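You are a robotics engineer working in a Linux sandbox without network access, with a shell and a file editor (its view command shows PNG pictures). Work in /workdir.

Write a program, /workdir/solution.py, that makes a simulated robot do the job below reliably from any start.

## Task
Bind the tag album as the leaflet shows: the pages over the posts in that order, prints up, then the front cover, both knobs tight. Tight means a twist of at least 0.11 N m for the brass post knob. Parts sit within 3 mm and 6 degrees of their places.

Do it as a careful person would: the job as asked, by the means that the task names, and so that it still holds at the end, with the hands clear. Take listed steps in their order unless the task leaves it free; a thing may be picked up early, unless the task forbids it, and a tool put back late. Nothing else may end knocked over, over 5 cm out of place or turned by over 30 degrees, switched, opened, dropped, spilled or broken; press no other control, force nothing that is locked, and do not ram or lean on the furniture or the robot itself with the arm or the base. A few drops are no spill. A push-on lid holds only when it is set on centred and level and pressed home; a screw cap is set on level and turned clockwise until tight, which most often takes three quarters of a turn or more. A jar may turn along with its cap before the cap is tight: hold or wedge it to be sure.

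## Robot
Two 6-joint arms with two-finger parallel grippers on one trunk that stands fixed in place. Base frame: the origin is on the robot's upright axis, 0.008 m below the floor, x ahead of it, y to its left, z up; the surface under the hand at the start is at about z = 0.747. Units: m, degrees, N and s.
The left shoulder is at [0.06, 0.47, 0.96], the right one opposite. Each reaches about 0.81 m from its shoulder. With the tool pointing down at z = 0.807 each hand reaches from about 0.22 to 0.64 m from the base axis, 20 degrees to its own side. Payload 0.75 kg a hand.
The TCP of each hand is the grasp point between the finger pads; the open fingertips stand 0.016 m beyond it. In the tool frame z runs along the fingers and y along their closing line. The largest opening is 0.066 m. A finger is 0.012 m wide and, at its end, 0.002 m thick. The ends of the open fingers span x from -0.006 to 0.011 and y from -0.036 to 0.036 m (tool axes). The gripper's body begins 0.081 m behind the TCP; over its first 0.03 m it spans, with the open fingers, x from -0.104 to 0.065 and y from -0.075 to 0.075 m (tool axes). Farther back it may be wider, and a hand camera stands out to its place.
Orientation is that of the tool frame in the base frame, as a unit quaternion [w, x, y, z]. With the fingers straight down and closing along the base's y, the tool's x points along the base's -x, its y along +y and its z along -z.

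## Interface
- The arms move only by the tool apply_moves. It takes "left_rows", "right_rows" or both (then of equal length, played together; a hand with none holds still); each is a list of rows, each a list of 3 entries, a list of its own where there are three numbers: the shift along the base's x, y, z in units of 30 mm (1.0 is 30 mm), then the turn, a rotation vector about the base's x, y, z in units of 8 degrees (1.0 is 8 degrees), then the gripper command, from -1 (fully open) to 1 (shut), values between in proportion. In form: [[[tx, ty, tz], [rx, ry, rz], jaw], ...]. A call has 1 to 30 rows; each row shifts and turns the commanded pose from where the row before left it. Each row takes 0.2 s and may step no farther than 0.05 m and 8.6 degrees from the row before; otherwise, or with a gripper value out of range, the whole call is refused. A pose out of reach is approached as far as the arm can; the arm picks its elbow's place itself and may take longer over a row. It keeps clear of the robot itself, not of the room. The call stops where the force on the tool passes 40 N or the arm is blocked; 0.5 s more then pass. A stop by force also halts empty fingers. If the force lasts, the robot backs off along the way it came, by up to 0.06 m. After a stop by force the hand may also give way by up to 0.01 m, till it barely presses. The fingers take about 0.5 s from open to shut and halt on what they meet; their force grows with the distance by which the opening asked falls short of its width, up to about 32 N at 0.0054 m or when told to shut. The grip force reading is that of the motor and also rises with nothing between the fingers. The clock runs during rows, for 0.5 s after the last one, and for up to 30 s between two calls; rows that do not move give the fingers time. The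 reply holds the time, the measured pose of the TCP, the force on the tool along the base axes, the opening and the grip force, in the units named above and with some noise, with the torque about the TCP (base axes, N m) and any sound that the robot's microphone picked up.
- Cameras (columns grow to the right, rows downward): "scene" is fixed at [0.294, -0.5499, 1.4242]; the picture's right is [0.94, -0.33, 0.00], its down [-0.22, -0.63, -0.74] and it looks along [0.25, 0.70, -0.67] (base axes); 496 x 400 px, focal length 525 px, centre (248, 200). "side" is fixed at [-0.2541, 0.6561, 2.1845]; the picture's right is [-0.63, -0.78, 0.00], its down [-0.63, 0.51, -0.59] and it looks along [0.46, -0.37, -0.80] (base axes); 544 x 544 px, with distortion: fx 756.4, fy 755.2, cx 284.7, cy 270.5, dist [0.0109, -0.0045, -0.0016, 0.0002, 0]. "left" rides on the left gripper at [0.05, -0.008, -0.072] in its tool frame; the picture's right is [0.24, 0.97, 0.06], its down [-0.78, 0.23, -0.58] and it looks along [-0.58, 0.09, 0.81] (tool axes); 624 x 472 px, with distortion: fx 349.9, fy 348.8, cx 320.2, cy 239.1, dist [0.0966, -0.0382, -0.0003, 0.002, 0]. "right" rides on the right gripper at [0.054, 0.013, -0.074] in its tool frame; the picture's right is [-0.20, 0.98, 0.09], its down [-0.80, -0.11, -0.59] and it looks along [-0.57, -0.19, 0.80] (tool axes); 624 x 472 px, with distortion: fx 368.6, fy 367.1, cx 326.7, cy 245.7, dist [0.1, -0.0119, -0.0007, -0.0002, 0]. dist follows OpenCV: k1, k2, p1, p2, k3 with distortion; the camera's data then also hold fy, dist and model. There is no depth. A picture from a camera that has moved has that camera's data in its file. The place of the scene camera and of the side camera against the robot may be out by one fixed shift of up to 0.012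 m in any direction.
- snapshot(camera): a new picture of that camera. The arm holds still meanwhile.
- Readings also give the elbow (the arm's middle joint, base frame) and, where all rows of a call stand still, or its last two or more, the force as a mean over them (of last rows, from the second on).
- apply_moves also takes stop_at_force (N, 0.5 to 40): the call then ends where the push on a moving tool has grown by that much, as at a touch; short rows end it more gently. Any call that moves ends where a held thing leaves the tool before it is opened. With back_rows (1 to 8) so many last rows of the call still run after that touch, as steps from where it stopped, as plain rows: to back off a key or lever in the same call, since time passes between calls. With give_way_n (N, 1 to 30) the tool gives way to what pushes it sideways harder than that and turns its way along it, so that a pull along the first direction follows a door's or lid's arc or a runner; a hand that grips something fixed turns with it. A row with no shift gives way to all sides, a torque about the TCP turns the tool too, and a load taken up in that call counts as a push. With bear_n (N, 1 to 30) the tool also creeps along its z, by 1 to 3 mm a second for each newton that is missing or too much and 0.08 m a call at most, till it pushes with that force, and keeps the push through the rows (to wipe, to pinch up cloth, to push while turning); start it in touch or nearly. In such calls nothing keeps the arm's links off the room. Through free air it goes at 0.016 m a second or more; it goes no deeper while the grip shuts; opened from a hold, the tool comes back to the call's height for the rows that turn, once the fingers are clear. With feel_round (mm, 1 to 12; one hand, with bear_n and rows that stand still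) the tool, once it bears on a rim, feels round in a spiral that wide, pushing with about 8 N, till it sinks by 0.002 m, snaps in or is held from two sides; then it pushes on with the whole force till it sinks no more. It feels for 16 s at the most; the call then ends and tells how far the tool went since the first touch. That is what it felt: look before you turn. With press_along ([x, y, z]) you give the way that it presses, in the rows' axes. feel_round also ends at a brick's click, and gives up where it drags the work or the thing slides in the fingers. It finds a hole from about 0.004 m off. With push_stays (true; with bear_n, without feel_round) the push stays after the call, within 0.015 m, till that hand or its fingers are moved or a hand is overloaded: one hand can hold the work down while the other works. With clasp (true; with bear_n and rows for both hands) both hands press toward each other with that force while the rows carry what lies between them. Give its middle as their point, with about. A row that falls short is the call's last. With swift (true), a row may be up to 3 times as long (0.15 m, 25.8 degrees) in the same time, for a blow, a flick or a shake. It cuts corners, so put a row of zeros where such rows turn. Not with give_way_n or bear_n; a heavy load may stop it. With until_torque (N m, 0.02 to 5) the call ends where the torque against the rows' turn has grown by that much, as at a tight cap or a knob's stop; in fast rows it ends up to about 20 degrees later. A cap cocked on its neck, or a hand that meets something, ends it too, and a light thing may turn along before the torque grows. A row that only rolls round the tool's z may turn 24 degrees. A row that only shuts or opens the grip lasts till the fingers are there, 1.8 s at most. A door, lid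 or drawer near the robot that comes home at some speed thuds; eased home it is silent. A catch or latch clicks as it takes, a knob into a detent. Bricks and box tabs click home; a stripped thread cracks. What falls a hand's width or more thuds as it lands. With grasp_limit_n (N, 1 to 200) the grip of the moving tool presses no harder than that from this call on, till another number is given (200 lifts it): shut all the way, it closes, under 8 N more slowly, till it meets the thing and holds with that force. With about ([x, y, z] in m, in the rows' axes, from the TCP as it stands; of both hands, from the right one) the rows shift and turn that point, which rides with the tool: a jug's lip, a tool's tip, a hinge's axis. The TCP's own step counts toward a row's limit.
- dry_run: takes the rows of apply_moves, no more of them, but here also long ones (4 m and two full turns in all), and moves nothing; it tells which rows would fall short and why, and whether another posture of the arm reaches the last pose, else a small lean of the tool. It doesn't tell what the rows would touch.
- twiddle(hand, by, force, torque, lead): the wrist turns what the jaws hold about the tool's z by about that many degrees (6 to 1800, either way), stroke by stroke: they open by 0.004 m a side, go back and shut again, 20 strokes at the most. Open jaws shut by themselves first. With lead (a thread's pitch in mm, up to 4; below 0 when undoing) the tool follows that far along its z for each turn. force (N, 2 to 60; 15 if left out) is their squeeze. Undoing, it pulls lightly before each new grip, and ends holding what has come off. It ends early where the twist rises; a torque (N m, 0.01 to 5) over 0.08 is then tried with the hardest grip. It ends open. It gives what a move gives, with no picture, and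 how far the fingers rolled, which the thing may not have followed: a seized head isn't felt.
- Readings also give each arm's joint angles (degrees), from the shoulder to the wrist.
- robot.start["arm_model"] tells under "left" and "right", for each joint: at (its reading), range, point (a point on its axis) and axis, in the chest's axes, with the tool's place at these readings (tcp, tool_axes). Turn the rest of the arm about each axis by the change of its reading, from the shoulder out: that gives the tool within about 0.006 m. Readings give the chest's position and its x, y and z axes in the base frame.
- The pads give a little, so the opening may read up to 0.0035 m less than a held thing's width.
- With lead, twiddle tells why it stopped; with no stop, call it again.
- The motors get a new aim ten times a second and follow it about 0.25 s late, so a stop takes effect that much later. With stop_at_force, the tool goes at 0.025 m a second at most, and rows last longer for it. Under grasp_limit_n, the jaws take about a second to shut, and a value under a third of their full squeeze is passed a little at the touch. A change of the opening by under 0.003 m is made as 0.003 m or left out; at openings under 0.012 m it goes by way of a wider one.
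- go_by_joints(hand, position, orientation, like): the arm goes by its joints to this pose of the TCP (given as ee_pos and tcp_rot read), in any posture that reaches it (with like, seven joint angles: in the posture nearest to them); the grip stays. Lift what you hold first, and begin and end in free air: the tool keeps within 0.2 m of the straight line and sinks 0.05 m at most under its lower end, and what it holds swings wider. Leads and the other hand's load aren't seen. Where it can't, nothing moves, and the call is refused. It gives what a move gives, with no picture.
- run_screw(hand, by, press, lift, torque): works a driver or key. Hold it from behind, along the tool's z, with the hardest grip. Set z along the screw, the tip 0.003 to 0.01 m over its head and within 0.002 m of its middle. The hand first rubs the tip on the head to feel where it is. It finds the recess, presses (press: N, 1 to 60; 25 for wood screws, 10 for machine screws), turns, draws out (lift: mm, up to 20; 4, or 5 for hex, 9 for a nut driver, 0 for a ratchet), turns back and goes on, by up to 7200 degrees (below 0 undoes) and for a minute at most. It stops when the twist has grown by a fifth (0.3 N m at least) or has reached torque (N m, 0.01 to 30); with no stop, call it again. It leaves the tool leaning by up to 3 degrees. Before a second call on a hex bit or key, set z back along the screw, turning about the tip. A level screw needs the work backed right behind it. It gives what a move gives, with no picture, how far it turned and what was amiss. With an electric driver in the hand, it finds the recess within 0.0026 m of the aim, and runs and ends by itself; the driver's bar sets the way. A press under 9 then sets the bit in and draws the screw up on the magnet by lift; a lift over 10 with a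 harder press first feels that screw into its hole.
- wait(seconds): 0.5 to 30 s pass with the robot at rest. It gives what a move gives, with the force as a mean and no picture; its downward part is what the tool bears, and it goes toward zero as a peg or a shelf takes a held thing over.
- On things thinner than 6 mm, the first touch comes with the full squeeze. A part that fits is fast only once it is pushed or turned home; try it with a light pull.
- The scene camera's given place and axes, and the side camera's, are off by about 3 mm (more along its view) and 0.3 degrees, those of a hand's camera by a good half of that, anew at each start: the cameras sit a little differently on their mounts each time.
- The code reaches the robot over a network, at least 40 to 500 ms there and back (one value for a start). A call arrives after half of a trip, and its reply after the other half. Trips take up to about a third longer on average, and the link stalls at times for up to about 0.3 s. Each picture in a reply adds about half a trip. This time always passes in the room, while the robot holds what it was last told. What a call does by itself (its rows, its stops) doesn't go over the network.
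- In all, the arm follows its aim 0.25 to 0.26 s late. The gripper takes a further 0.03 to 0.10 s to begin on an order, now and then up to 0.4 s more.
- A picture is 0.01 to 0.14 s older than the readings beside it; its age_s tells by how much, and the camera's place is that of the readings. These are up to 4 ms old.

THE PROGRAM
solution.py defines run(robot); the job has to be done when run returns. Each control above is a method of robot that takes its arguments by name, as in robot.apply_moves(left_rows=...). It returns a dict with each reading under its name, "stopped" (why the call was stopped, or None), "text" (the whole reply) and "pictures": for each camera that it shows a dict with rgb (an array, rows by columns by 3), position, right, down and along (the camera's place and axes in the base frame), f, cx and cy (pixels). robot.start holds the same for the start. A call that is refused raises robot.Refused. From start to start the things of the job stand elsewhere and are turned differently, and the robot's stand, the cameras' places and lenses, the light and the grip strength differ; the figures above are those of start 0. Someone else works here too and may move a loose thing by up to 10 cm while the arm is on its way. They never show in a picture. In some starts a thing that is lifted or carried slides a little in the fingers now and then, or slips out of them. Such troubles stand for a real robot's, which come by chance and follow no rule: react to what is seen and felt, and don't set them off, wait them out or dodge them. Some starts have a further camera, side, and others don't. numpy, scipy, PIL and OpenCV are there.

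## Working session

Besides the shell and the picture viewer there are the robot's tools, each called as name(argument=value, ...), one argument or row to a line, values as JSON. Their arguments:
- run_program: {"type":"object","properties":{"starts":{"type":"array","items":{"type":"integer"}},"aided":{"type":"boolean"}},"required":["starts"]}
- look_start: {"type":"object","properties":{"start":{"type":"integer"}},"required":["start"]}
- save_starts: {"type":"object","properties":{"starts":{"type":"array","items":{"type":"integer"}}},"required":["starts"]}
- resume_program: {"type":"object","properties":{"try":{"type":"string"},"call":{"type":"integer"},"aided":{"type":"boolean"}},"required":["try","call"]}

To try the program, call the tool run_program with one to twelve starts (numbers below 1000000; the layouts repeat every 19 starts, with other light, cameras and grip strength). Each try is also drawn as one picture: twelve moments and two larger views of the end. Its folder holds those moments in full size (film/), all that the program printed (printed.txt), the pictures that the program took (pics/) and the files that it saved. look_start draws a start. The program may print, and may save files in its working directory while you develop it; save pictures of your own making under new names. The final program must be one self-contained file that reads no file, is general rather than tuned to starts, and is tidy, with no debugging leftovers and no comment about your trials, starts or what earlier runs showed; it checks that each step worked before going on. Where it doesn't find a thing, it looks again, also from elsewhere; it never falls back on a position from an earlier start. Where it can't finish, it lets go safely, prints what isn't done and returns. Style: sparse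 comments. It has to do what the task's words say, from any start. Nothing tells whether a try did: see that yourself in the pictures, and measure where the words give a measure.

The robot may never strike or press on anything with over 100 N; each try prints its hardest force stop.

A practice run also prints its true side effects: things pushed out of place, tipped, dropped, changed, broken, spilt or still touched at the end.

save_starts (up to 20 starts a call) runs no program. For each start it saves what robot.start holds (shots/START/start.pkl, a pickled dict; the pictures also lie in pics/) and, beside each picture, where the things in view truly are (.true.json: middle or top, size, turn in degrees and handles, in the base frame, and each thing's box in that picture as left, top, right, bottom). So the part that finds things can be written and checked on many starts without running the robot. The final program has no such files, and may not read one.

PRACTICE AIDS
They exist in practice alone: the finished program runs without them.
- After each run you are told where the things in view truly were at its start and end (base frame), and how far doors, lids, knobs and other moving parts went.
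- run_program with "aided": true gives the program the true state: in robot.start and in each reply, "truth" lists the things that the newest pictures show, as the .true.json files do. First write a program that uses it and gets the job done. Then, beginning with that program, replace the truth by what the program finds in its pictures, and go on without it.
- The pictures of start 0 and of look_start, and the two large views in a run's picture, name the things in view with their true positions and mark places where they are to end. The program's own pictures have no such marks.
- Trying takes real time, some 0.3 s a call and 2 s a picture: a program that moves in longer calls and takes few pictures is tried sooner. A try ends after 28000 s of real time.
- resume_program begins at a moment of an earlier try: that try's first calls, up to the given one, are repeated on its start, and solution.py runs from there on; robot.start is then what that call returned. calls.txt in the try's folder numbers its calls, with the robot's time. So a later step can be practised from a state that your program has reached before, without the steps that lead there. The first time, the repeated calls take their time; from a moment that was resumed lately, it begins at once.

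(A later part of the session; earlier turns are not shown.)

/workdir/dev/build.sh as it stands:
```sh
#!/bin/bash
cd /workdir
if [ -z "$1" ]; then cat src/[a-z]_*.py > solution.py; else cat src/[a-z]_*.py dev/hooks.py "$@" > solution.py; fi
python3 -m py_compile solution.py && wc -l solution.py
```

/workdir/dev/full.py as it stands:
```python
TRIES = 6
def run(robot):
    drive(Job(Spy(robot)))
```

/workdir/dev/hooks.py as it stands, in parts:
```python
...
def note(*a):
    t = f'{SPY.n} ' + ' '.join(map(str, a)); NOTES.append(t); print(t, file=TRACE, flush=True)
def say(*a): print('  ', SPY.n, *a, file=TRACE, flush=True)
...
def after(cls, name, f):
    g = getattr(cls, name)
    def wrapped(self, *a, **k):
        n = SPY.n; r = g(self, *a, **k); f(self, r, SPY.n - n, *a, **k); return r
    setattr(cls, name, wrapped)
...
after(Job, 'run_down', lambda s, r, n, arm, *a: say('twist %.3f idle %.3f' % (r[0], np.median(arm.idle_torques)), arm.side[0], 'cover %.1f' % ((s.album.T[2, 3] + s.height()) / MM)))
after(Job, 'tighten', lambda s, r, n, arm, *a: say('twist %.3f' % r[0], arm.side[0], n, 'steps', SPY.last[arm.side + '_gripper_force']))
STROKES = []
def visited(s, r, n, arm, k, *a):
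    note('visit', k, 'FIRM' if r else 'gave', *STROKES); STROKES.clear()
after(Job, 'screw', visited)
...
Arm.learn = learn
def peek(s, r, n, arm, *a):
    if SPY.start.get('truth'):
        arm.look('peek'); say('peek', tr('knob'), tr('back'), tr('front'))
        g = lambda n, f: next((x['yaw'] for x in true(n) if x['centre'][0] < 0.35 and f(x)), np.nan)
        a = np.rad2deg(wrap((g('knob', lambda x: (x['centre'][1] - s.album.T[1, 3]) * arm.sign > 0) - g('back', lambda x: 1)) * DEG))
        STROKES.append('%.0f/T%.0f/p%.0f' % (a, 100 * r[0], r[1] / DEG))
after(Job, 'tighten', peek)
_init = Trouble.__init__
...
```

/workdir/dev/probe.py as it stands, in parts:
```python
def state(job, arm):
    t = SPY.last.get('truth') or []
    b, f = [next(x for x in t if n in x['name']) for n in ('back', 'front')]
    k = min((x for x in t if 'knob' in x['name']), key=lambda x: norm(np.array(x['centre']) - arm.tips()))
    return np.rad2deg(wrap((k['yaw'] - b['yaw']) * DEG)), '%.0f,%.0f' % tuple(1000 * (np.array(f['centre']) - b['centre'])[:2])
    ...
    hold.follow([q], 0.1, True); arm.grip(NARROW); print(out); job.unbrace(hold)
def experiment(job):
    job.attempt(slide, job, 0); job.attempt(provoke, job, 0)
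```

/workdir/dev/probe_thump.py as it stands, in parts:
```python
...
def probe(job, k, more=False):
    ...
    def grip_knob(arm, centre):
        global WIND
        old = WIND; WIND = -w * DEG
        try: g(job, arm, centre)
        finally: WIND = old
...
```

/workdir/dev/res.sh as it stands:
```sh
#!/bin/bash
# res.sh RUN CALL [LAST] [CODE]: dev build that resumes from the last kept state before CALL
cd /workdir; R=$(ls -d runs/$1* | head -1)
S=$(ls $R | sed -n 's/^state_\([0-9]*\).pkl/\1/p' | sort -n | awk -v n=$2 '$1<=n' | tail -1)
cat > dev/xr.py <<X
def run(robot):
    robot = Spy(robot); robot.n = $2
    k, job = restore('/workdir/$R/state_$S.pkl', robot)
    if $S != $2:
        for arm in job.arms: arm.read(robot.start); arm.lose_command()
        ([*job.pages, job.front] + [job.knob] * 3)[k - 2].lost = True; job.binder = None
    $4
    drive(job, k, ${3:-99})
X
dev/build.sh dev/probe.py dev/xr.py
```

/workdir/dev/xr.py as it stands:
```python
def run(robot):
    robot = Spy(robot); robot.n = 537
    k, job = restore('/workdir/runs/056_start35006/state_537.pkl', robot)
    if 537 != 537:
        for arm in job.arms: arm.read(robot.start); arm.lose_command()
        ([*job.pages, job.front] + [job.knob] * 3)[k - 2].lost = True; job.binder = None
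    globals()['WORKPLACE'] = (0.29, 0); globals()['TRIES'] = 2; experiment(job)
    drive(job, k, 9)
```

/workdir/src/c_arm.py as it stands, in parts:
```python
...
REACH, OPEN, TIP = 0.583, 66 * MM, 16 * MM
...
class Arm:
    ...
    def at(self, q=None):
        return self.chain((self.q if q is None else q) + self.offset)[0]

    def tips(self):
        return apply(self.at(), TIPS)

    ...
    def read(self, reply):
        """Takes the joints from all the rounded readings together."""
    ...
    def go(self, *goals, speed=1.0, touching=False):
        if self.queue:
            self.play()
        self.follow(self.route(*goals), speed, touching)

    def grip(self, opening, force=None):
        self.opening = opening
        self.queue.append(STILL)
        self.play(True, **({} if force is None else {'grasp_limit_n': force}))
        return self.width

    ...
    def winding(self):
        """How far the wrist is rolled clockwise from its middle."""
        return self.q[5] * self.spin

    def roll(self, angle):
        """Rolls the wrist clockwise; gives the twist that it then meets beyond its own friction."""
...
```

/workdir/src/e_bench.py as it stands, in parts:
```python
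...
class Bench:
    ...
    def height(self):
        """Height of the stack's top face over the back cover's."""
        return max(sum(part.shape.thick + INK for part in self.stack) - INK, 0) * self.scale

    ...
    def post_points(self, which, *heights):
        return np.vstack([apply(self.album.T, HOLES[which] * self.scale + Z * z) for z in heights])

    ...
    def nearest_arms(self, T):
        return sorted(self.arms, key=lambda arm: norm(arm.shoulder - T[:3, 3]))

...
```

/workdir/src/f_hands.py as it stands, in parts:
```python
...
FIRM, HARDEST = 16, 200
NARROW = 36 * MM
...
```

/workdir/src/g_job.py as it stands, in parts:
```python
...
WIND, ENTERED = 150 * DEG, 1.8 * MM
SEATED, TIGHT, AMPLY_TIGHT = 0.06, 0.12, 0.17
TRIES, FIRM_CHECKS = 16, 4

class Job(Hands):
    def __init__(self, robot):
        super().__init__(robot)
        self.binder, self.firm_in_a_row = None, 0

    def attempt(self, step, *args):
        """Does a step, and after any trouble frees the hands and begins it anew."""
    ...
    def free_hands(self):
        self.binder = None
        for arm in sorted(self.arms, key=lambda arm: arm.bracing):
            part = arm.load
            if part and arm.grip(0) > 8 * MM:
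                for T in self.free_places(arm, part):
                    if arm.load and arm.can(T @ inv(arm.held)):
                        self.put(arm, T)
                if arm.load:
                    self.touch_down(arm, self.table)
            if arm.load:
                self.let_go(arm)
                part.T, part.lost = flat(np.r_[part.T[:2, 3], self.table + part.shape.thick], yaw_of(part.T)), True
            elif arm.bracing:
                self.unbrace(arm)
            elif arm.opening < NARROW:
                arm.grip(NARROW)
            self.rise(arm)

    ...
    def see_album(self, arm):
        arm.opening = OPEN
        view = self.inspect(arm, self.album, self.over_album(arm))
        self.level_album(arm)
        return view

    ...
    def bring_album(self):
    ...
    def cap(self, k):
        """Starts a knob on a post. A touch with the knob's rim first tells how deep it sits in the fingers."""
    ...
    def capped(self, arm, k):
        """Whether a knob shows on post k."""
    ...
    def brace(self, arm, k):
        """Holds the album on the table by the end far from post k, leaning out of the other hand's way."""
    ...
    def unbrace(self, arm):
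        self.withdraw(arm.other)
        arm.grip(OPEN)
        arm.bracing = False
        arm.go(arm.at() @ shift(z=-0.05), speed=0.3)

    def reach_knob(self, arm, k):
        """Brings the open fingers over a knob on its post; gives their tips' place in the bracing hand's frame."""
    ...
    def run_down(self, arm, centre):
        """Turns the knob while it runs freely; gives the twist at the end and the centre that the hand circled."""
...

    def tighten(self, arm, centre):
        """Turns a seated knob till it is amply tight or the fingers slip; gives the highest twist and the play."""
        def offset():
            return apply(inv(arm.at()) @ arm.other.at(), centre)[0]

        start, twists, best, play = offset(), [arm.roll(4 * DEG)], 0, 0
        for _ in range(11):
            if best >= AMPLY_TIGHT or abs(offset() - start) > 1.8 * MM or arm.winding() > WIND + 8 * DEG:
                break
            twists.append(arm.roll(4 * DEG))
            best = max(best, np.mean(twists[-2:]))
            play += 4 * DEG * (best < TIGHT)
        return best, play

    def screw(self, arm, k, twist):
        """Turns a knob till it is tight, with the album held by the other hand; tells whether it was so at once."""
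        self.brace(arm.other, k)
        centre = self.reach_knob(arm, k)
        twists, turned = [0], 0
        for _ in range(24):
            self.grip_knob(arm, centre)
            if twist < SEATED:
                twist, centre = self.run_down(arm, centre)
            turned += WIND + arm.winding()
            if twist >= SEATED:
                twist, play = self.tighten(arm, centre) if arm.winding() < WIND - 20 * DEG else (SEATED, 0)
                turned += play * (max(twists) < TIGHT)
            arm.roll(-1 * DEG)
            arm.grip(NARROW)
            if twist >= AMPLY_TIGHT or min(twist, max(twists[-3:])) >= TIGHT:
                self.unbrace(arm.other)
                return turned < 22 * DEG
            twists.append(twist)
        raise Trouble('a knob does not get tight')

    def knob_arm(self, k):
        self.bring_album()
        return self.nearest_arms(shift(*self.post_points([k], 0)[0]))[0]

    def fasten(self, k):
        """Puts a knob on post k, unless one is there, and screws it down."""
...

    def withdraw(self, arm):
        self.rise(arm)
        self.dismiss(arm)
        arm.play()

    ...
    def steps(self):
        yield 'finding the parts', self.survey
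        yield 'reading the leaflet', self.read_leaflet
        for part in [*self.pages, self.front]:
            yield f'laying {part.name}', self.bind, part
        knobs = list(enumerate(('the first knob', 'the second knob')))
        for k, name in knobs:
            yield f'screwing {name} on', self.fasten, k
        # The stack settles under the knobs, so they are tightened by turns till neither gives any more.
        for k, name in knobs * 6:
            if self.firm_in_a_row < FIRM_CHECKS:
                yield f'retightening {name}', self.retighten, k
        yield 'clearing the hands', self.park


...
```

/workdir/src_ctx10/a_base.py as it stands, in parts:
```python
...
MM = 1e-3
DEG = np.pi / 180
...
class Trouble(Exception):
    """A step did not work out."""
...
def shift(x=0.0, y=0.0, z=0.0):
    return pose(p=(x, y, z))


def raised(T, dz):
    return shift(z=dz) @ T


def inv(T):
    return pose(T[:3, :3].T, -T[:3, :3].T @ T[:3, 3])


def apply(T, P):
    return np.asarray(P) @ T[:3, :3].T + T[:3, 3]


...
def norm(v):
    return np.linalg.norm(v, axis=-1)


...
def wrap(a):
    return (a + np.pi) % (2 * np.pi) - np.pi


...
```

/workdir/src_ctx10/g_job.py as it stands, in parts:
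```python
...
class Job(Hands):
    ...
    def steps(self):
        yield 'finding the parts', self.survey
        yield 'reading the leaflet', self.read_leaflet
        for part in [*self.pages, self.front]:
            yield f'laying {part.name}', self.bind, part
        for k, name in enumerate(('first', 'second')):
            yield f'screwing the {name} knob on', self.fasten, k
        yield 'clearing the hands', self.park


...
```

View /workdir/v/ramps.png

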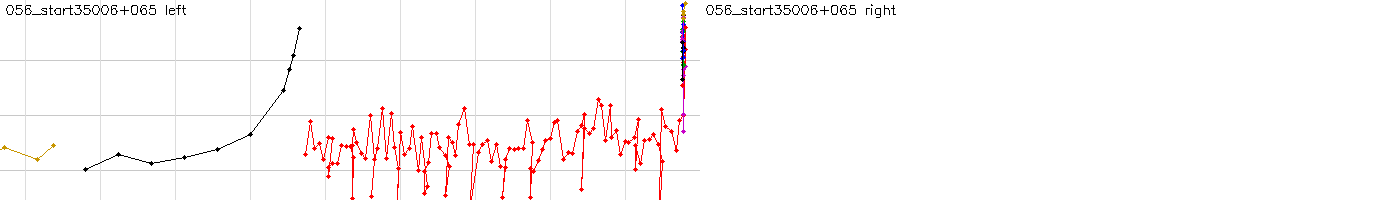

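```bash
cd /workdir && cat > dev/t101.py <<'E'
import pickle,sys,glob,numpy as np
np.set_printoptions(precision=2,suppress=True,linewidth=220)
spec,lo,hi,step=sys.argv[1],*map(int,sys.argv[2:5]); side=sys.argv[5] if len(sys.argv)>5 else 'left'
L=[]
for run in spec.split('+'):
    M=[x for x in pickle.load(open(glob.glob(f'/workdir/runs/{run}*')[0]+'/log.pkl','rb')) if x['kind']=='apply_moves']
    L=[x for x in L if x['n']<M[0]['n']]+M
rows=[]
for x in L:
    if not lo<=x['n']<=hi: continue
    r=x['r'];t=r.get('truth') or [];b=[y for y in t if 'back' in y['name']];f=[y for y in t if 'front' in y['name']]
    ks=b and [y for y in t if 'knob' in y['name'] and y['centre'][0]<0.36 and y['centre'][2]-b[0]['centre'][2]<0.034 and (y['centre'][1]>b[0]['centre'][1])==(side=='left')]
    pg=sorted([y for y in t if 'album page' in y['name']],key=lambda y:y['centre'][2])
    if not(ks and f and len(pg)==7): continue
    z=lambda y:1000*np.mean(y['foot_top_z']+[y['centre'][2]])
    rows.append([x['n'],ks[0]['yaw']-b[0]['yaw'],z(b[0])%100,z(ks[0])-z(b[0]),z(f[0])-z(b[0]),z(ks[0])-z(f[0]),np.mean([z(p) for p in pg])-z(b[0]),np.polyfit(range(7),[z(p) for p in pg],1)[0],ks[0]['tilt'],f[0]['tilt'],b[0]['tilt'],pg[-1]['tilt']])
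A=np.array(rows); print('n ang | B K-B F-B K-F P-B pitch | tilts K F B P')
for n in range(lo,hi,step):
    S=A[(A[:,0]>=n)&(A[:,0]<n+step)]
    if len(S): print(n,S[-1,1],S[:,2:].mean(0))
E
python3 dev/t101.py 056_start35006+065 480 960 20; python3 - <<'E'
import pickle
L=[x for x in pickle.load(open('/workdir/runs/065_start35006/log.pkl','rb')) if x['kind']=='apply_moves']
for t in L[-1]['r']['truth']: print(t['name'],t['size'],t['foot_top_z'],t['tilt'])
E
```

```text
n ang | B K-B F-B K-F P-B pitch | tilts K F B P
480 31.0 [62.5  23.07 13.25  9.82 -3.78  4.2   0.    0.    0.    0.  ]
500 133.0 [62.57 22.5  13.27  9.23 -3.8   4.2   0.    0.    0.    0.  ]
520 -32.0 [62.26 22.16 13.33  8.82 -3.62  4.21  0.    0.    0.    0.  ]
540 -32.0 [62.   22.33 13.38  8.96 -3.51  4.21  0.    0.    0.    0.  ]
560 -50.0 [62.17 22.17 13.37  8.8  -3.65  4.19  0.    0.1   0.    0.1 ]
580 -86.0 [62.65 22.02 13.15  8.87 -3.86  4.14  0.4   1.25  0.4   1.25]
600 -124.0 [63.33 21.62 13.25  8.37 -3.83  4.15  1.1   1.35  1.1   1.35]
620 -168.0 [63.05 21.5  13.02  8.48 -4.02  4.14  0.7   0.7   0.7   0.7 ]
640 159.0 [62.4  21.77 12.82  8.95 -3.91  4.15  0.05  0.5   0.05  0.5 ]
660 118.0 [63.15 21.12 13.03  8.08 -3.9   4.1   1.35  1.35  1.35  1.35]
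680 78.0 [62.75 21.22 12.88  8.33 -3.85  4.09  0.9   0.9   0.9   0.9 ]
700 74.0 [62.46 21.72 13.06  8.67 -3.79  4.13  0.22  0.67  0.22  0.67]
720 74.0 [62.06 21.87 13.07  8.8  -3.76  4.16  0.    0.    0.    0.  ]
740 74.0 [62.54 22.11 13.07  9.04 -3.77  4.19  0.26  0.26  0.21  0.26]
760 73.0 [62.56 21.95 13.23  8.72 -3.76  4.16  0.21  0.11  0.21  0.05]
780 73.0 [63.   22.02 13.05  8.96 -3.76  4.16  0.32  0.21  0.32  0.21]
800 73.0 [62.65 21.68 13.02  8.67 -3.9   4.17  0.47  0.47  0.    0.47]
820 73.0 [62.84 22.05 13.26  8.79 -3.67  4.19  1.    1.    0.84  1.  ]
840 73.0 [62.75 21.74 13.32  8.42 -3.74  4.18  0.95  1.    0.95  0.95]
860 73.0 [62.7  21.67 13.3   8.37 -3.75  4.17  1.    1.    1.    1.  ]
880 73.0 [62.67 21.72 13.33  8.39 -3.73  4.18  1.    1.    1.    1.  ]
900 73.0 [63.56 21.84 12.98  8.86 -3.88  4.18  1.16  1.16  1.16  1.16]
920 73.0 [63.04 21.44 12.96  8.47 -3.86  4.15  1.    1.    1.    1.  ]
940 74.0 [63.48 21.9  13.05  8.85 -3.76  4.16  1.3   1.3   1.3   1.3 ]
album back cover [0.053, 0.092, 0.046] [0.739, 0.785] 0
blue album page [0.051, 0.098, 0.004] [0.744, 0.748] 0
yellow album page [0.051, 0.098, 0.004] [0.748, 0.752] 0
red album page [0.051, 0.098, 0.004] [0.752, 0.756] 0
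green album page [0.051, 0.098, 0.004] [0.756, 0.761] 0
pink album page [0.051, 0.098, 0.004] [0.76, 0.765] 0
purple album page [0.051, 0.098, 0.004] [0.765, 0.769] 0
orange album page [0.051, 0.098, 0.004] [0.769, 0.773] 0
album front cover [0.053, 0.092, 0.005] [0.773, 0.778] 0
brass post knob [0.016, 0.016, 0.013] [0.747, 0.76] 0
brass post knob [0.016, 0.016, 0.013] [0.778, 0.791] 0
page board [0.184, 0.297, 0.015] [0.739, 0.754] 0
cover board [0.258, 0.3, 0.015] [0.739, 0.754] 0
```

```bash
cd /workdir && python3 - <<'E'
s=open('dev/probe.py').read()
s=s[:s.index('def experiment')]+'''def check(job, arm, centre, tag, home):
    job.grip_knob(arm, centre); out = '%s w%.1f [%s] %.0f: ' % (tag, 1000 * arm.other.width, state(job, arm)[1], state(job, arm)[0]); T = [0]
    for _ in range(6):
        T.append(arm.roll(3 * DEG)); out += '%.0f:%.0f ' % (state(job, arm)[0], 100 * T[-1])
        if np.mean(T[-2:]) > 0.15: break
    for _ in range(10):
        arm.roll(-3 * DEG)
        if state(job, arm)[0] > home - 5: break
    arm.grip(NARROW); print(f'@{SPY.n}', out)
def heights(job, k, hs):
    arm = job.knob_arm(k); hold = arm.other; home = None
    globals()['WIND'] = 120 * DEG
    for h in hs:
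        job.see_album(hold); job.brace(hold, k)
        if h: hold.grip(OPEN); hold.go(raised(hold.at(), h * (job.height() - 6 * MM)), speed=0.2); hold.grip(0, FIRM)
        centre = job.reach_knob(arm, k); home = state(job, arm)[0] if home is None else home
        check(job, arm, centre, f'h{h}', home); job.unbrace(hold)
def experiment(job):
    job.attempt(heights, job, 0, [0, 1, 0, 0.5, 0, 1, 0])
'''
open('dev/probe.py','w').write(s)
E
dev/res.sh 056_start35006 537 9 "globals()['WORKPLACE'] = (0.29, 0); globals()['TRIES'] = 2; experiment(job)"
```

```text
2058 solution.py
```

resume_program(
  try="056_start35006",
  call=537,
  aided=true,
)

```text
start 35006: the program ran to its end; ended at 1160 s after 262 calls; force stops 0; side effects: none; picture: runs/066_start35006/film.png
truly, at the start (base frame, m): album back cover middle [0.526, 0.023, 0.762], turned 21.0 degrees; blue album page middle [0.509, -0.226, 0.756], turned 121.0 degrees; yellow album page middle [0.477, -0.129, 0.756], turned 114.0 degrees; red album page middle [0.648, -0.192, 0.756], turned -85.0 degrees; green album page middle [0.616, 0.304, 0.757], turned 114.0 degrees; pink album page middle [0.628, 0.212, 0.757], turned -81.0 degrees; purple album page middle [0.624, -0.087, 0.756], turned -74.0 degrees; orange album page middle [0.475, 0.283, 0.757], turned -81.0 degrees; album front cover middle [0.487, 0.186, 0.757], turned -93.0 degrees; brass post knob middle [0.62, -0.278, 0.753], turned -54.0 degrees; brass post knob middle [0.52, -0.294, 0.753], turned -142.0 degrees; yellow t-shirt middle [0.42, -0.667, 0.767], its own corners (two of the hem, then the upper outer ends) [[0.484, -0.682, 0.741], [0.45, -0.596, 0.741], [0.418, -0.571, 0.74], [0.469, -0.747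, 0.74]], the middle of its top edge [0.319, -0.652, 0.741], 20% lying open; page board middle [0.548, 0.249, 0.747], turned -80.0 degrees
truly, at the end (base frame, m): album back cover middle [0.283, 0.011, 0.762], turned -6.0 degrees; blue album page middle [0.283, 0.014, 0.746], turned -6.0 degrees; yellow album page middle [0.284, 0.015, 0.75], turned -6.0 degrees; red album page middle [0.284, 0.014, 0.754], turned -6.0 degrees; green album page middle [0.283, 0.014, 0.758], turned -6.0 degrees; pink album page middle [0.283, 0.014, 0.763], turned -6.0 degrees; purple album page middle [0.284, 0.014, 0.767], turned -6.0 degrees; orange album page middle [0.283, 0.014, 0.771], turned -6.0 degrees; album front cover middle [0.283, 0.011, 0.775], turned -6.0 degrees; brass post knob middle [0.62, -0.278, 0.753], turned -54.0 degrees; brass post knob middle [0.269, 0.042, 0.784], turned -41.0 degrees; page board middle [0.548, 0.249, 0.747], turned -80.0 degrees; cover board middle [0.572, -0.192, 0.747], turned -75.0 degrees
@568 h0 w51.7 [-1,0] -32: -32:13 -32:6 -32:14 -33:14 -34:16 -35:20 
@609 h1 w52.0 [0,0] -34: -36:-1 -39:1 -42:4 -45:4 -48:5 -50:3 
@640 h0 w51.7 [0,0] -37: -37:21 -38:18 
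@681 h0.5 w50.4 [0,1] -36: -39:4 -42:2 -45:3 -48:-0 -50:-1 -53:3 
@717 h0 w51.7 [1,0] -37: -37:19 -38:14 
@765 h1 w51.7 [1,0] -37: -40:1 -42:1 -45:5 -48:-2 -50:3 -54:2 
@795 h0 w51.7 [0,0] -34: -35:17 -35:13 
799 DONE
```

```bash
cd /workdir && cp -r src src_ctx11 && cat dev/ed.py && python3 - <<'E'
p='/workdir/src/g_job.py'; s=open(p).read()
def sub(a,b):
    global s
    assert s.count(a)==1,a
    s=s.replace(a,b)
sub("TRIES, FIRM_CHECKS = 16, 4","TRIES = 16")
sub("self.binder, self.firm_in_a_row = None, 0","self.binder = None")
a=s.index("    def tighten(");b=s.index("    def withdraw(")
s=s[:a]+'''    def tighten(self, arm, centre):
        """Turns a seated knob in small steps till it is amply tight or the fingers slip; gives the highest twist."""
        def offset():
            return apply(inv(arm.at()) @ arm.other.at(), centre)[0]

        start, twists, best = offset(), [arm.roll(4 * DEG)], 0
        for _ in range(11):
            if best >= AMPLY_TIGHT or abs(offset() - start) > 1.8 * MM or arm.winding() > WIND + 8 * DEG:
                break
            twists.append(arm.roll(4 * DEG))
            best = max(best, np.mean(twists[-2:]))
        return best

    def screw(self, arm, k, twist):
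        """Turns a knob till it has felt tight in four strokes, of which an amply tight one counts double."""
        centre, felt = self.reach_knob(arm, k), 0
        for _ in range(30):
            self.grip_knob(arm, centre)
            if twist < SEATED:
                twist, centre = self.run_down(arm, centre)
                felt = 0
            if twist >= SEATED:
                twist = self.tighten(arm, centre) if arm.winding() < WIND - 20 * DEG else SEATED
            arm.roll(-1 * DEG)
            arm.grip(NARROW)
            felt += int(twist >= TIGHT) + int(twist >= AMPLY_TIGHT)
            if felt >= 4:
                return
        raise Trouble('a knob does not get tight')

    def fasten(self, k):
        """Puts a knob on post k, unless one is there, and screws it down while the other hand holds the album."""
        self.bring_album()
        arm, twist = self.nearest_arms(shift(*self.post_points([k], 0)[0]))[0], SEATED
        if not self.capped(arm.other, k):
            self.cap(k)
            twist = 0
            if not self.capped(arm.other, k):
                raise Trouble('the knob has not stayed on its post')
        self.brace(arm.other, k)
        self.screw(arm, k, twist)
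        self.unbrace(arm.other)

'''+s[b:]
a=s.index("        knobs = list(enum");b=s.index("        yield 'clearing")
s=s[:a]+'''        for k, name in enumerate(('first', 'second')):
            yield f'screwing the {name} knob on', self.fasten, k
'''+s[b:]
open(p,'w').write(s)
p='/workdir/dev/hooks.py'; s=open(p).read()
sub("say('twist %.3f' % r[0], arm.side[0], n","say('twist %.3f' % r, arm.side[0], n")
sub("note('visit', k, 'FIRM' if r else 'gave', *STROKES)","note('knob', k, *STROKES[-7:])")
a=s.index("def peek(");b=s.index("after(Job, 'tighten', peek)")
s=s[:a]+'''def peek(s, r, n, arm, *a):
    t = SPY.last.get('truth') or []
    b, ks = [x for x in t if 'back' in x['name']], [x for x in t if 'knob' in x['name'] and norm(np.array(x['centre']) - arm.tips()) < 0.025]
    STROKES.append('%.0f/T%.0f' % (np.rad2deg(wrap((ks[0]['yaw'] - b[0]['yaw']) * DEG)) if b and ks else np.nan, 100 * r))
'''+s[b:]
open(p,'w').write(s)
E
dev/build.sh dev/full.py
```

```text
import glob,re
def where(a):
    F=[p for p in sorted(glob.glob('/workdir/src/[a-z]_*.py')) if a in open(p).read()]
    assert len(F)==1,(a,F); return F[0]
def sub(a,b,p=None):
    p=p or where(a); s=open(p).read(); assert s.count(a)==1,(p,a,s.count(a)); open(p,'w').write(s.replace(a,b))
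def method(name,text,p=None):
    """replace a def (method or function) by text"""
    p=p or where(f'def {name}('); L=open(p).read().split('\n')
    i=next(k for k,l in enumerate(L) if l.strip().startswith(f'def {name}(')); ind=len(L[i])-len(L[i].lstrip()); j=i+1
    while j<len(L) and (not L[j].strip() or len(L[j])-len(L[j].lstrip())>ind): j+=1
    while not L[j-1].strip(): j-=1
    new=text.strip('\n').split('\n') if text.strip() else []
    if not new: j+=1+(ind==0)
    open(p,'w').write('\n'.join(L[:i]+new+L[j:]))
1984 solution.py
```

run_program(
  starts=[36001,36002,36003,36004,36005,36006],
  aided=true,
)

```text
start 36001: the program ran to its end; ended at 1357 s after 797 calls; force stops 0; side effects: none; picture: runs/067_start36001/film.png
truly, at the start (base frame, m): album back cover middle [0.474, 0.016, 0.761], turned -167.0 degrees; blue album page middle [0.609, -0.188, 0.755], turned -97.0 degrees; yellow album page middle [0.526, 0.25, 0.753], turned -63.0 degrees; red album page middle [0.51, 0.15, 0.753], turned 86.0 degrees; green album page middle [0.483, -0.167, 0.755], turned 79.0 degrees; pink album page middle [0.637, 0.123, 0.753], turned 73.0 degrees; purple album page middle [0.595, -0.287, 0.755], turned -90.0 degrees; orange album page middle [0.464, -0.262, 0.755], turned -110.0 degrees; album front cover middle [0.667, 0.217, 0.754], turned -100.0 degrees; brass post knob middle [0.539, -0.368, 0.751], turned 176.0 degrees; brass post knob middle [0.459, -0.334, 0.751], turned -110.0 degrees; cover board middle [0.531, -0.258, 0.744], turned -99.0 degrees; page board middle [0.582, 0.183, 0.743], turned -102.0 degrees
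truly, at the end (base frame, m): album back cover middle [0.301, -0.002, 0.761], turned -3.0 degrees; blue album page middle [0.301, 0.002, 0.743], turned -3.0 degrees; yellow album page middle [0.302, 0.002, 0.748], turned -3.0 degrees; red album page middle [0.302, 0.003, 0.752], turned -3.0 degrees; green album page middle [0.301, 0.002, 0.757], turned -4.0 degrees; pink album page middle [0.302, 0.002, 0.762], turned -3.0 degrees; purple album page middle [0.301, 0.001, 0.767], turned -3.0 degrees; orange album page middle [0.3, 0.002, 0.771], turned -3.0 degrees; album front cover middle [0.301, -0.002, 0.776], turned -3.0 degrees; brass post knob middle [0.284, 0.031, 0.786], turned -44.0 degrees; brass post knob middle [0.28, -0.034, 0.786], turned 25.0 degrees; cover board middle [0.531, -0.258, 0.744], turned -99.0 degrees; page board middle [0.582, 0.184, 0.743], turned -102.0 degrees; yellow t-shirt middle [0.292, -0.697, 0.763], its own corners (two of the hem, then the upper outer ends) [[0.353, -0.721, 0.737], [0.332, -0.632, 0.737], [0.305, -0.602, 0.736], [0.328, -0.783, 0.736]], the middle of its top edge [0.195, -0.667, 0.737], 20% lying open
32 s 1.055
42 blyeregrpipuor
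564 knob 0 -41/T25 -41/T19
791 knob 1 28/T25 28/T23
797 DONE

start 36002: the program ran to its end; ended at 1112 s after 845 calls; force stops 0; side effects: none; picture: runs/067_start36002/film.png
truly, at the start (base frame, m): album back cover middle [0.514, -0.048, 0.77], turned -38.0 degrees; blue album page middle [0.66, -0.185, 0.763], turned 85.0 degrees; yellow album page middle [0.51, -0.264, 0.763], turned -81.0 degrees; red album page middle [0.639, 0.159, 0.761], turned -78.0 degrees; green album page middle [0.489, 0.14, 0.761], turned 87.0 degrees; pink album page middle [0.625, 0.253, 0.761], turned -59.0 degrees; purple album page middle [0.52, -0.178, 0.763], turned -83.0 degrees; orange album page middle [0.658, -0.276, 0.763], turned 104.0 degrees; album front cover middle [0.478, 0.236, 0.762], turned -70.0 degrees; brass post knob middle [0.631, -0.333, 0.76], turned -175.0 degrees; brass post knob middle [0.51, -0.319, 0.76], turned 35.0 degrees; page board middle [0.552, 0.198, 0.751], turned -84.0 degrees; cover board middle [0.581, -0.258, 0.752], turned -94.0 degrees
truly, at the end (base frame, m): album back cover middle [0.304, -0.002, 0.77], turned -4.0 degrees; blue album page middle [0.304, 0.003, 0.752], turned -4.0 degrees; yellow album page middle [0.303, 0.002, 0.756], turned -4.0 degrees; red album page middle [0.304, 0.003, 0.761], turned -4.0 degrees; green album page middle [0.304, 0.003, 0.766], turned -4.0 degrees; pink album page middle [0.304, 0.003, 0.771], turned -4.0 degrees; purple album page middle [0.303, 0.003, 0.775], turned -4.0 degrees; orange album page middle [0.304, 0.003, 0.78], turned -4.0 degrees; album front cover middle [0.304, -0.002, 0.785], turned -4.0 degrees; brass post knob middle [0.282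, -0.033, 0.795], turned 20.0 degrees; brass post knob middle [0.286, 0.032, 0.795], turned -129.0 degrees; cover board middle [0.581, -0.258, 0.752], turned -94.0 degrees; page board middle [0.552, 0.198, 0.751], turned -84.0 degrees; yellow t-shirt middle [0.412, -0.725, 0.772], its own corners (two of the hem, then the upper outer ends) [[0.476, -0.739, 0.746], [0.443, -0.654, 0.746], [0.411, -0.628, 0.745], [0.461, -0.804, 0.745]], the middle of its top edge [0.312, -0.709, 0.746], 20% lying open
32 s 1.058
36 blyeregrpipuor
568 knob 0 -125/T24 -126/T19
584 TROUBLE a knob has moved ['carry', 'take', 'seize']
839 knob 1 24/T20 24/T18
845 DONE

start 36003: the program ran to its end; ended at 1219 s after 889 calls; force stops 0; side effects: none; picture: runs/067_start36003/film.png
truly, at the start (base frame, m): album back cover middle [0.461, -0.04, 0.764], turned -50.0 degrees; blue album page middle [0.632, -0.208, 0.758], turned -78.0 degrees; yellow album page middle [0.499, -0.218, 0.758], turned 60.0 degrees; red album page middle [0.628, -0.311, 0.758], turned 113.0 degrees; green album page middle [0.501, 0.198, 0.759], turned -107.0 degrees; pink album page middle [0.614, 0.063, 0.759], turned 55.0 degrees; purple album page middle [0.472, 0.104, 0.759], turned -96.0 degrees; orange album page middle [0.494, -0.319, 0.758], turned -62.0 degrees; album front cover middle [0.645, 0.151, 0.759], turned -102.0 degrees; brass post knob middle [0.626, -0.4, 0.754], turned -44.0 degrees; brass post knob middle [0.541, -0.378, 0.754], turned -92.0 degrees; cover board middle [0.563, -0.297, 0.747], turned -87.0 degrees
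truly, at the end (base frame, m): album back cover middle [0.314, 0.006, 0.764], turned -1.0 degrees; blue album page middle [0.314, 0.011, 0.747], turned -1.0 degrees; yellow album page middle [0.315, 0.01, 0.751], turned -1.0 degrees; red album page middle [0.314, 0.011, 0.756], turned -1.0 degrees; green album page middle [0.314, 0.01, 0.76], turned -1.0 degrees; pink album page middle [0.314, 0.011, 0.765], turned -1.0 degrees; purple album page middle [0.314, 0.01, 0.769], turned -1.0 degrees; orange album page middle [0.314, 0.01, 0.774], turned -2.0 degrees; album front cover middle [0.314, 0.006, 0.778], turned -1.0 degrees; brass post knob middle [0.295, -0.025, 0.788], turned -57.0 degrees; brass post knob middle [0.296, 0.037, 0.788], turned -111.0 degrees; cover board middle [0.563, -0.297, 0.747], turned -87.0 degrees; page board middle [0.556, 0.13, 0.748], turned -108.0 degrees
32 s 0.994
36 blyeregrpipuor
285 TROUBLE the left arm was stopped: stopped in row 9 (left hand): the held thing ['go', 'follow', 'play']
372 TROUBLE the posts are not where they were ['set_on', 'offer', 'see_posts']
388 TROUBLE the back cover is not where it was ['capped', 'see_album', 'inspect']
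614 knob 0 61/T4 -108/T18 -110/T18
630 TROUBLE a knob is not where it was ['take', 'seize', 'inspect']
646 TROUBLE a knob has moved ['fetch', 'take', 'seize']
883 knob 1 -56/T20 -56/T20
889 DONE

start 36004: the program ran to its end; ended at 1334 s after 825 calls; force stops 0; side effects: none; picture: runs/067_start36004/film.png
truly, at the start (base frame, m): album back cover middle [0.471, 0.068, 0.759], turned 57.0 degrees; blue album page middle [0.627, 0.283, 0.752], turned -104.0 degrees; yellow album page middle [0.615, -0.067, 0.752], turned -56.0 degrees; red album page middle [0.493, 0.312, 0.752], turned 73.0 degrees; green album page middle [0.603, 0.186, 0.752], turned 71.0 degrees; pink album page middle [0.517, -0.221, 0.752], turned -66.0 degrees; purple album page middle [0.483, -0.122, 0.752], turned 94.0 degrees; orange album page middle [0.468, 0.22, 0.752], turned -84.0 degrees; album front cover middle [0.65, -0.166, 0.753], turned -79.0 degrees; brass post knob middle [0.647, -0.283, 0.749], turned -105.0 degrees; brass post knob middle [0.599, -0.268, 0.749], turned 54.0 degrees; cover board middle [0.575, -0.181, 0.741], turned -71.0 degrees; page board middle [0.545, 0.252, 0.741], turned -102.0 degrees
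truly, at the end (base frame, m): album back cover middle [0.306, 0.001, 0.759], turned -2.0 degrees; blue album page middle [0.305, 0.004, 0.74], turned -2.0 degrees; yellow album page middle [0.306, 0.005, 0.745], turned -1.0 degrees; red album page middle [0.306, 0.005, 0.75], turned -2.0 degrees; green album page middle [0.306, 0.005, 0.755], turned -2.0 degrees; pink album page middle [0.305, 0.004, 0.759], turned -1.0 degrees; purple album page middle [0.306, 0.005, 0.764], turned -2.0 degrees; orange album page middle [0.305, 0.005, 0.769], turned -2.0 degrees; album front cover middle [0.305, 0.001, 0.774], turned -2.0 degrees; brass post knob middle [0.285, -0.031, 0.784], turned 9.0 degrees; brass post knob middle [0.287, 0.034, 0.784], turned -170.0 degrees; page board middle [0.545, 0.252, 0.741], turned -102.0 degrees; cover board middle [0.575, -0.181, 0.741], turned -71.0 degrees; yellow t-shirt middle [0.445, -0.657, 0.761], its own corners (two of the hem, then the upper outer ends) [[0.51, -0.668, 0.734], [0.472, -0.584, 0.734], [0.439, -0.561, 0.734], [0.498, -0.734, 0.734]], the middle of its top edge [0.344, -0.647, 0.734], 20% lying open
33 s 1.061
38 blyeregrpipuor
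543 knob 0 -170/T20 -171/T18
583 TROUBLE a knob has moved ['fetch', 'take', 'seize']
598 TROUBLE a knob is not where it was ['take', 'seize', 'inspect']
819 knob 1 12/T18 11/T20
825 DONE

start 36005: the program ran to its end; ended at 1019 s after 744 calls; force stops 0; side effects: none; picture: runs/067_start36005/film.png
truly, at the start (base frame, m): album back cover middle [0.51, 0.073, 0.772], turned 124.0 degrees; blue album page middle [0.486, -0.161, 0.765], turned 119.0 degrees; yellow album page middle [0.476, -0.06, 0.765], turned 75.0 degrees; red album page middle [0.626, -0.045, 0.765], turned -77.0 degrees; green album page middle [0.613, 0.261, 0.765], turned -90.0 degrees; pink album page middle [0.607, 0.359, 0.765], turned 109.0 degrees; purple album page middle [0.485, 0.252, 0.765], turned -67.0 degrees; orange album page middle [0.482, 0.344, 0.765], turned -73.0 degrees; album front cover middle [0.638, -0.142, 0.765], turned -65.0 degrees; brass post knob middle [0.62, -0.217, 0.762], turned -108.0 degrees; brass post knob middle [0.534, -0.206, 0.762], turned 126.0 degrees; yellow t-shirt middle [0.431, -0.614, 0.775], its own corners (two of the hem, then the upper outer ends) [[0.495, -0.625, 0.749], [0.458, -0.541, 0.749], [0.426, -0.517, 0.749], [0.483, -0.691, 0.749]], the middle of its top edge [0.33, -0.602, 0.749], 20% lying open; page board middle [0.546, 0.304, 0.755], turned -86.0 degrees
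truly, at the end (base frame, m): album back cover middle [0.304, 0.011, 0.772], turned 2.0 degrees; blue album page middle [0.304, 0.014, 0.754], turned 2.0 degrees; yellow album page middle [0.303, 0.013, 0.759], turned 2.0 degrees; red album page middle [0.304, 0.014, 0.763], turned 2.0 degrees; green album page middle [0.304, 0.014, 0.768], turned 2.0 degrees; pink album page middle [0.303, 0.014, 0.772], turned 2.0 degrees; purple album page middle [0.303, 0.013, 0.776], turned 2.0 degrees; orange album page middle [0.303, 0.014, 0.781], turned 2.0 degrees; album front cover middle [0.304, 0.01, 0.785], turned 2.0 degrees; brass post knob middle [0.287, -0.021, 0.795], turned -167.0 degrees; brass post knob middle [0.284, 0.04, 0.795], turned 72.0 degrees; page board middle [0.546, 0.304, 0.755], turned -86.0 degrees; cover board middle [0.561, -0.14, 0.755], turned -83.0 degrees; yellow t-shirt middle [0.431, -0.614, 0.775], its own corners (two of the hem, then the upper outer ends) [[0.495, -0.625, 0.749], [0.458, -0.541, 0.749], [0.426, -0.517, 0.749], [0.483, -0.691, 0.749]], the middle of its top edge [0.33, -0.602, 0.749], 20% lying open
33 s 0.975
38 blyeregrpipuor
498 knob 0 72/T19 70/T21
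738 knob 1 -168/T19 -169/T19
744 DONE

start 36006: the program ran to its end; ended at 1156 s after 885 calls; force stops 0; side effects: none; picture: runs/067_start36006/film.png
truly, at the start (base frame, m): album back cover middle [0.516, -0.005, 0.762], turned 48.0 degrees; blue album page middle [0.584, 0.138, 0.756], turned 76.0 degrees; yellow album page middle [0.63, -0.261, 0.758], turned 76.0 degrees; red album page middle [0.618, -0.169, 0.758], turned -81.0 degrees; green album page middle [0.442, 0.231, 0.756], turned -90.0 degrees; pink album page middle [0.478, -0.282, 0.758], turned -77.0 degrees; purple album page middle [0.478, -0.18, 0.758], turned 71.0 degrees; orange album page middle [0.449, 0.125, 0.756], turned 86.0 degrees; album front cover middle [0.578, 0.243, 0.756], turned -102.0 degrees; brass post knob middle [0.628, -0.325, 0.754], turned -12.0 degrees; brass post knob middle [0.527, -0.362, 0.754], turned -145.0 degrees; page board middle [0.512, 0.186, 0.746], turned -87.0 degrees; cover board middle [0.552, -0.26, 0.747], turned -84.0 degrees
truly, at the end (base frame, m): album back cover middle [0.304, 0.002, 0.762], turned -3.0 degrees; blue album page middle [0.304, 0.004, 0.745], turned -3.0 degrees; yellow album page middle [0.305, 0.005, 0.75], turned -3.0 degrees; red album page middle [0.305, 0.005, 0.754], turned -3.0 degrees; green album page middle [0.304, 0.005, 0.758], turned -3.0 degrees; pink album page middle [0.305, 0.006, 0.763], turned -4.0 degrees; purple album page middle [0.304, 0.004, 0.767], turned -4.0 degrees; orange album page middle [0.304, 0.004, 0.771], turned -4.0 degrees; album front cover middle [0.304, 0.001, 0.776], turned -4.0 degrees; brass post knob middle [0.285, -0.027, 0.785],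 turned 104.0 degrees; brass post knob middle [0.288, 0.032, 0.785], turned -23.0 degrees; cover board middle [0.552, -0.26, 0.747], turned -84.0 degrees; page board middle [0.512, 0.186, 0.746], turned -87.0 degrees; yellow t-shirt middle [0.41, -0.74, 0.766], its own corners (two of the hem, then the upper outer ends) [[0.474, -0.753, 0.74], [0.438, -0.668, 0.74], [0.405, -0.644, 0.74], [0.461, -0.818, 0.74]], the middle of its top edge [0.309, -0.729, 0.74], 20% lying open
32 s 0.964
36 blyeregrpipuor
604 knob 0 -17/T16 -18/T15 -19/T15 -20/T16
879 knob 1 108/T17 108/T18 107/T15
885 DONE
```

```bash
cd /workdir && dev/build.sh && cp solution.py final_v2.py && cat src/a_base.py src/d_scene.py && (python3 -m pyflakes solution.py 2>&1 | head); awk 'length>120' solution.py | wc -l; grep -n "open(\|pickle\|truth\|print(" solution.py
```

```text
1879 solution.py
"""Binds the tag album: pages in the leaflet's order, the front cover, then both knobs."""
import itertools
from types import SimpleNamespace

import cv2
import numpy as np
from scipy.ndimage import gaussian_filter1d
from scipy.optimize import least_squares, linear_sum_assignment
from scipy.spatial.transform import Rotation

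MM = 1e-3
DEG = np.pi / 180
X, Y, Z = np.eye(3)
DOWN = np.diag([-1.0, 1.0, -1.0])


class Trouble(Exception):
    """A step did not work out."""


# ---------------------------------------------------------------- geometry

def rot(v):
    return cv2.Rodrigues(np.asarray(v, float))[0]


def rotvec(R):
    return Rotation.from_matrix(R).as_rotvec()


def pose(R=np.eye(3), p=(0, 0, 0)):
    T = np.eye(4)
    T[:3, :3], T[:3, 3] = R, p
    return T


def shift(x=0.0, y=0.0, z=0.0):
    return pose(p=(x, y, z))


def raised(T, dz):
    return shift(z=dz) @ T


def inv(T):
    return pose(T[:3, :3].T, -T[:3, :3].T @ T[:3, 3])


def apply(T, P):
    return np.asarray(P) @ T[:3, :3].T + T[:3, 3]


def twist(d):
    return pose(rot(d[3:]), d[:3])


def untwist(T):
    return np.r_[T[:3, 3], rotvec(T[:3, :3])]


def step_to(A, B):
    """The shift and the turn, in base axes, that lead from one pose to another."""
    return np.r_[B[:3, 3] - A[:3, 3], rotvec(B[:3, :3] @ A[:3, :3].T)]


def norm(v):
    return np.linalg.norm(v, axis=-1)


def unit(v):
    return v / (norm(v)[..., None] + 1e-12)


def wrap(a):
    return (a + np.pi) % (2 * np.pi) - np.pi


def yaw_of(T):
    return np.arctan2(T[1, 0] - T[0, 1], T[0, 0] + T[1, 1])


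def tilt_of(T):
    return np.arccos(np.clip(T[2, 2], -1, 1))


def flat(p, yaw):
    return pose(rot(Z * yaw), p)


def ring(n):
    a = np.arange(n) * 2 * np.pi / n
    return np.c_[np.cos(a), np.sin(a), np.zeros(n)]



# ---------------------------------------------------------------- the parts' places and the calibration

LEVEL = [0, 1, 2, 5]
SEARCH_START = shift(0.55, -0.3, 0.75)


def adjoint(T):
    A = np.zeros((6, 6))
    A[:3, :3] = A[3:, 3:] = T[:3, :3]
    A[:3, 3:] = np.cross(T[:3, 3], T[:3, :3].T).T
    return A


def scaled(T, factor):
    return pose(T[:3, :3], T[:3, 3] * factor)


def levelled(T):
    return flat(T[:3, 3], yaw_of(T))


def fit_weights(fit):
    """Square root of a fit's information, allowing for some play in the camera's place."""
    A = adjoint(inv(fit.T)) * np.repeat([0.2 * MM, 0.07 * DEG], 3)
    return np.linalg.cholesky(np.linalg.inv(1.5 * np.linalg.inv(fit.info + np.eye(6)) + A @ A.T)).T


class Part:
    def __init__(self, shape, T, name=None):
        self.shape, self.T, self.name, self.lost = shape, SEARCH_START if T is None else T, name, T is None
        self.tints, self.sights, self.snags = [], [], []

    @property
    def tint(self):
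        return np.median(self.tints, 0)

    def unlike(self, tone):
        """How far a tint is from the part's; the hue of a pale colour counts for less."""
        own = self.tint
        return np.hypot(np.sqrt(norm(own[:2]) * norm(tone[:2])) * wrap(hue(tone) - hue(own)), 0.3 * (own[2] - tone[2]))


class Scene:
    def __init__(self, arms):
        self.arms, self.scale, self.parts, self.sightings = arms, 1.0, [], []

    def placed(self, view, fit):
        return view.T @ scaled(fit.T, self.scale)

    def seen(self, view, T):
        return scaled(inv(view.T) @ T, 1 / self.scale)

    def resting(self, view, fit):
        """The level pose that suits a fit best."""
        T, L, d = self.placed(view, fit), fit_weights(fit), np.zeros(6)
        d[LEVEL] = np.linalg.lstsq(L[:, LEVEL], L @ untwist(inv(levelled(T)) @ T), rcond=None)[0]
        return levelled(T) @ twist(d)

    def note(self, arm, view, fits):
        """Adds the parts in a picture to the calibration."""
        for fit in fits:
            T = self.placed(view, fit)
            if fit.share < 0.75 or tilt_of(T) > 12 * DEG:
                continue
            same = [p for p in self.parts if p.shape is fit.shape and (p.shape is FRONT or p.unlike(fit.tint) < 0.17)
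                    and norm(p.T[:2, 3] - T[:2, 3]) < 0.06 and abs(wrap(yaw_of(p.T) - yaw_of(T))) < 15 * DEG]
            if not same:
                same = [Part(fit.shape, levelled(T))]
                self.parts += same
            same[0].tints.append(fit.tint)
            self.sightings.append((arm, arm.q, same[0], fit.T, fit_weights(fit)))
        self.adjust()

    def adjust(self):
        """Fits joint offsets, camera mounts, the parts' scale and their places to all sightings."""
        spread = np.r_[np.array([1, 0.7, 0.7, 3, 2, 2]) * DEG, np.full(3, 2 * MM), np.full(3, 0.2 * DEG)]
        spread = np.r_[spread, spread, 0.05, np.ones(4 * len(self.parts))]
        for width in (100, 30, 10, 5, 4):
            H = np.diag(1 / spread ** 2)
            now = [np.r_[arm.offset, arm.mount_error] for arm in self.arms]
            g = -H @ np.r_[now[0], now[1], self.scale - 1, np.zeros(4 * len(self.parts))]
            for arm, q, part, T, L in self.sightings:
                F, J, P = arm.chain(q + arm.offset)
                camera = F @ arm.eye()
                a, k = 12 * self.arms.index(arm), 25 + 4 * self.parts.index(part)
                A = np.zeros((6, len(g)))
                A[:, a:a + 6] = adjoint(inv(part.T)) @ np.vstack([np.cross(P, J[3:].T).T, J[3:]])
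                A[:, a + 6:a + 12] = adjoint(inv(part.T) @ camera)
                A[:3, 24] = T[:3, :3].T @ T[:3, 3]
                A[LEVEL, range(k, k + 4)] = -1
                miss, A = L @ untwist(inv(camera @ scaled(T, self.scale)) @ part.T), L @ A
                weight = 1 / (1 + miss @ miss / width ** 2)
                H += weight * A.T @ A
                g += weight * A.T @ miss
            d = np.linalg.solve(H, g)
            for arm, step in zip(self.arms, d[:24].reshape(2, 12)):
                arm.offset, arm.mount_error = arm.offset + step[:6], arm.mount_error + step[6:]
            self.scale += d[24]
            for part, step in zip(self.parts, d[25:].reshape(-1, 4)):
                part.T = part.T @ flat(step[:3], step[3])
python3.13: No module named pyflakes
0
1148:    def spot_print(self, view, part, T):
1175:            T = self.spot_print(view, self.stack[-1], raised(self.album.T, self.height()))
1240:            T = self.spot_knob(view) if part is self.knob else self.spot_print(view, part, part.T)
1872:            print(f'Not done: {name} and all that follows it, since {trouble}.')
1877:                print('Not done: clearing the hands.')
1879:    print('The album is bound.')
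```

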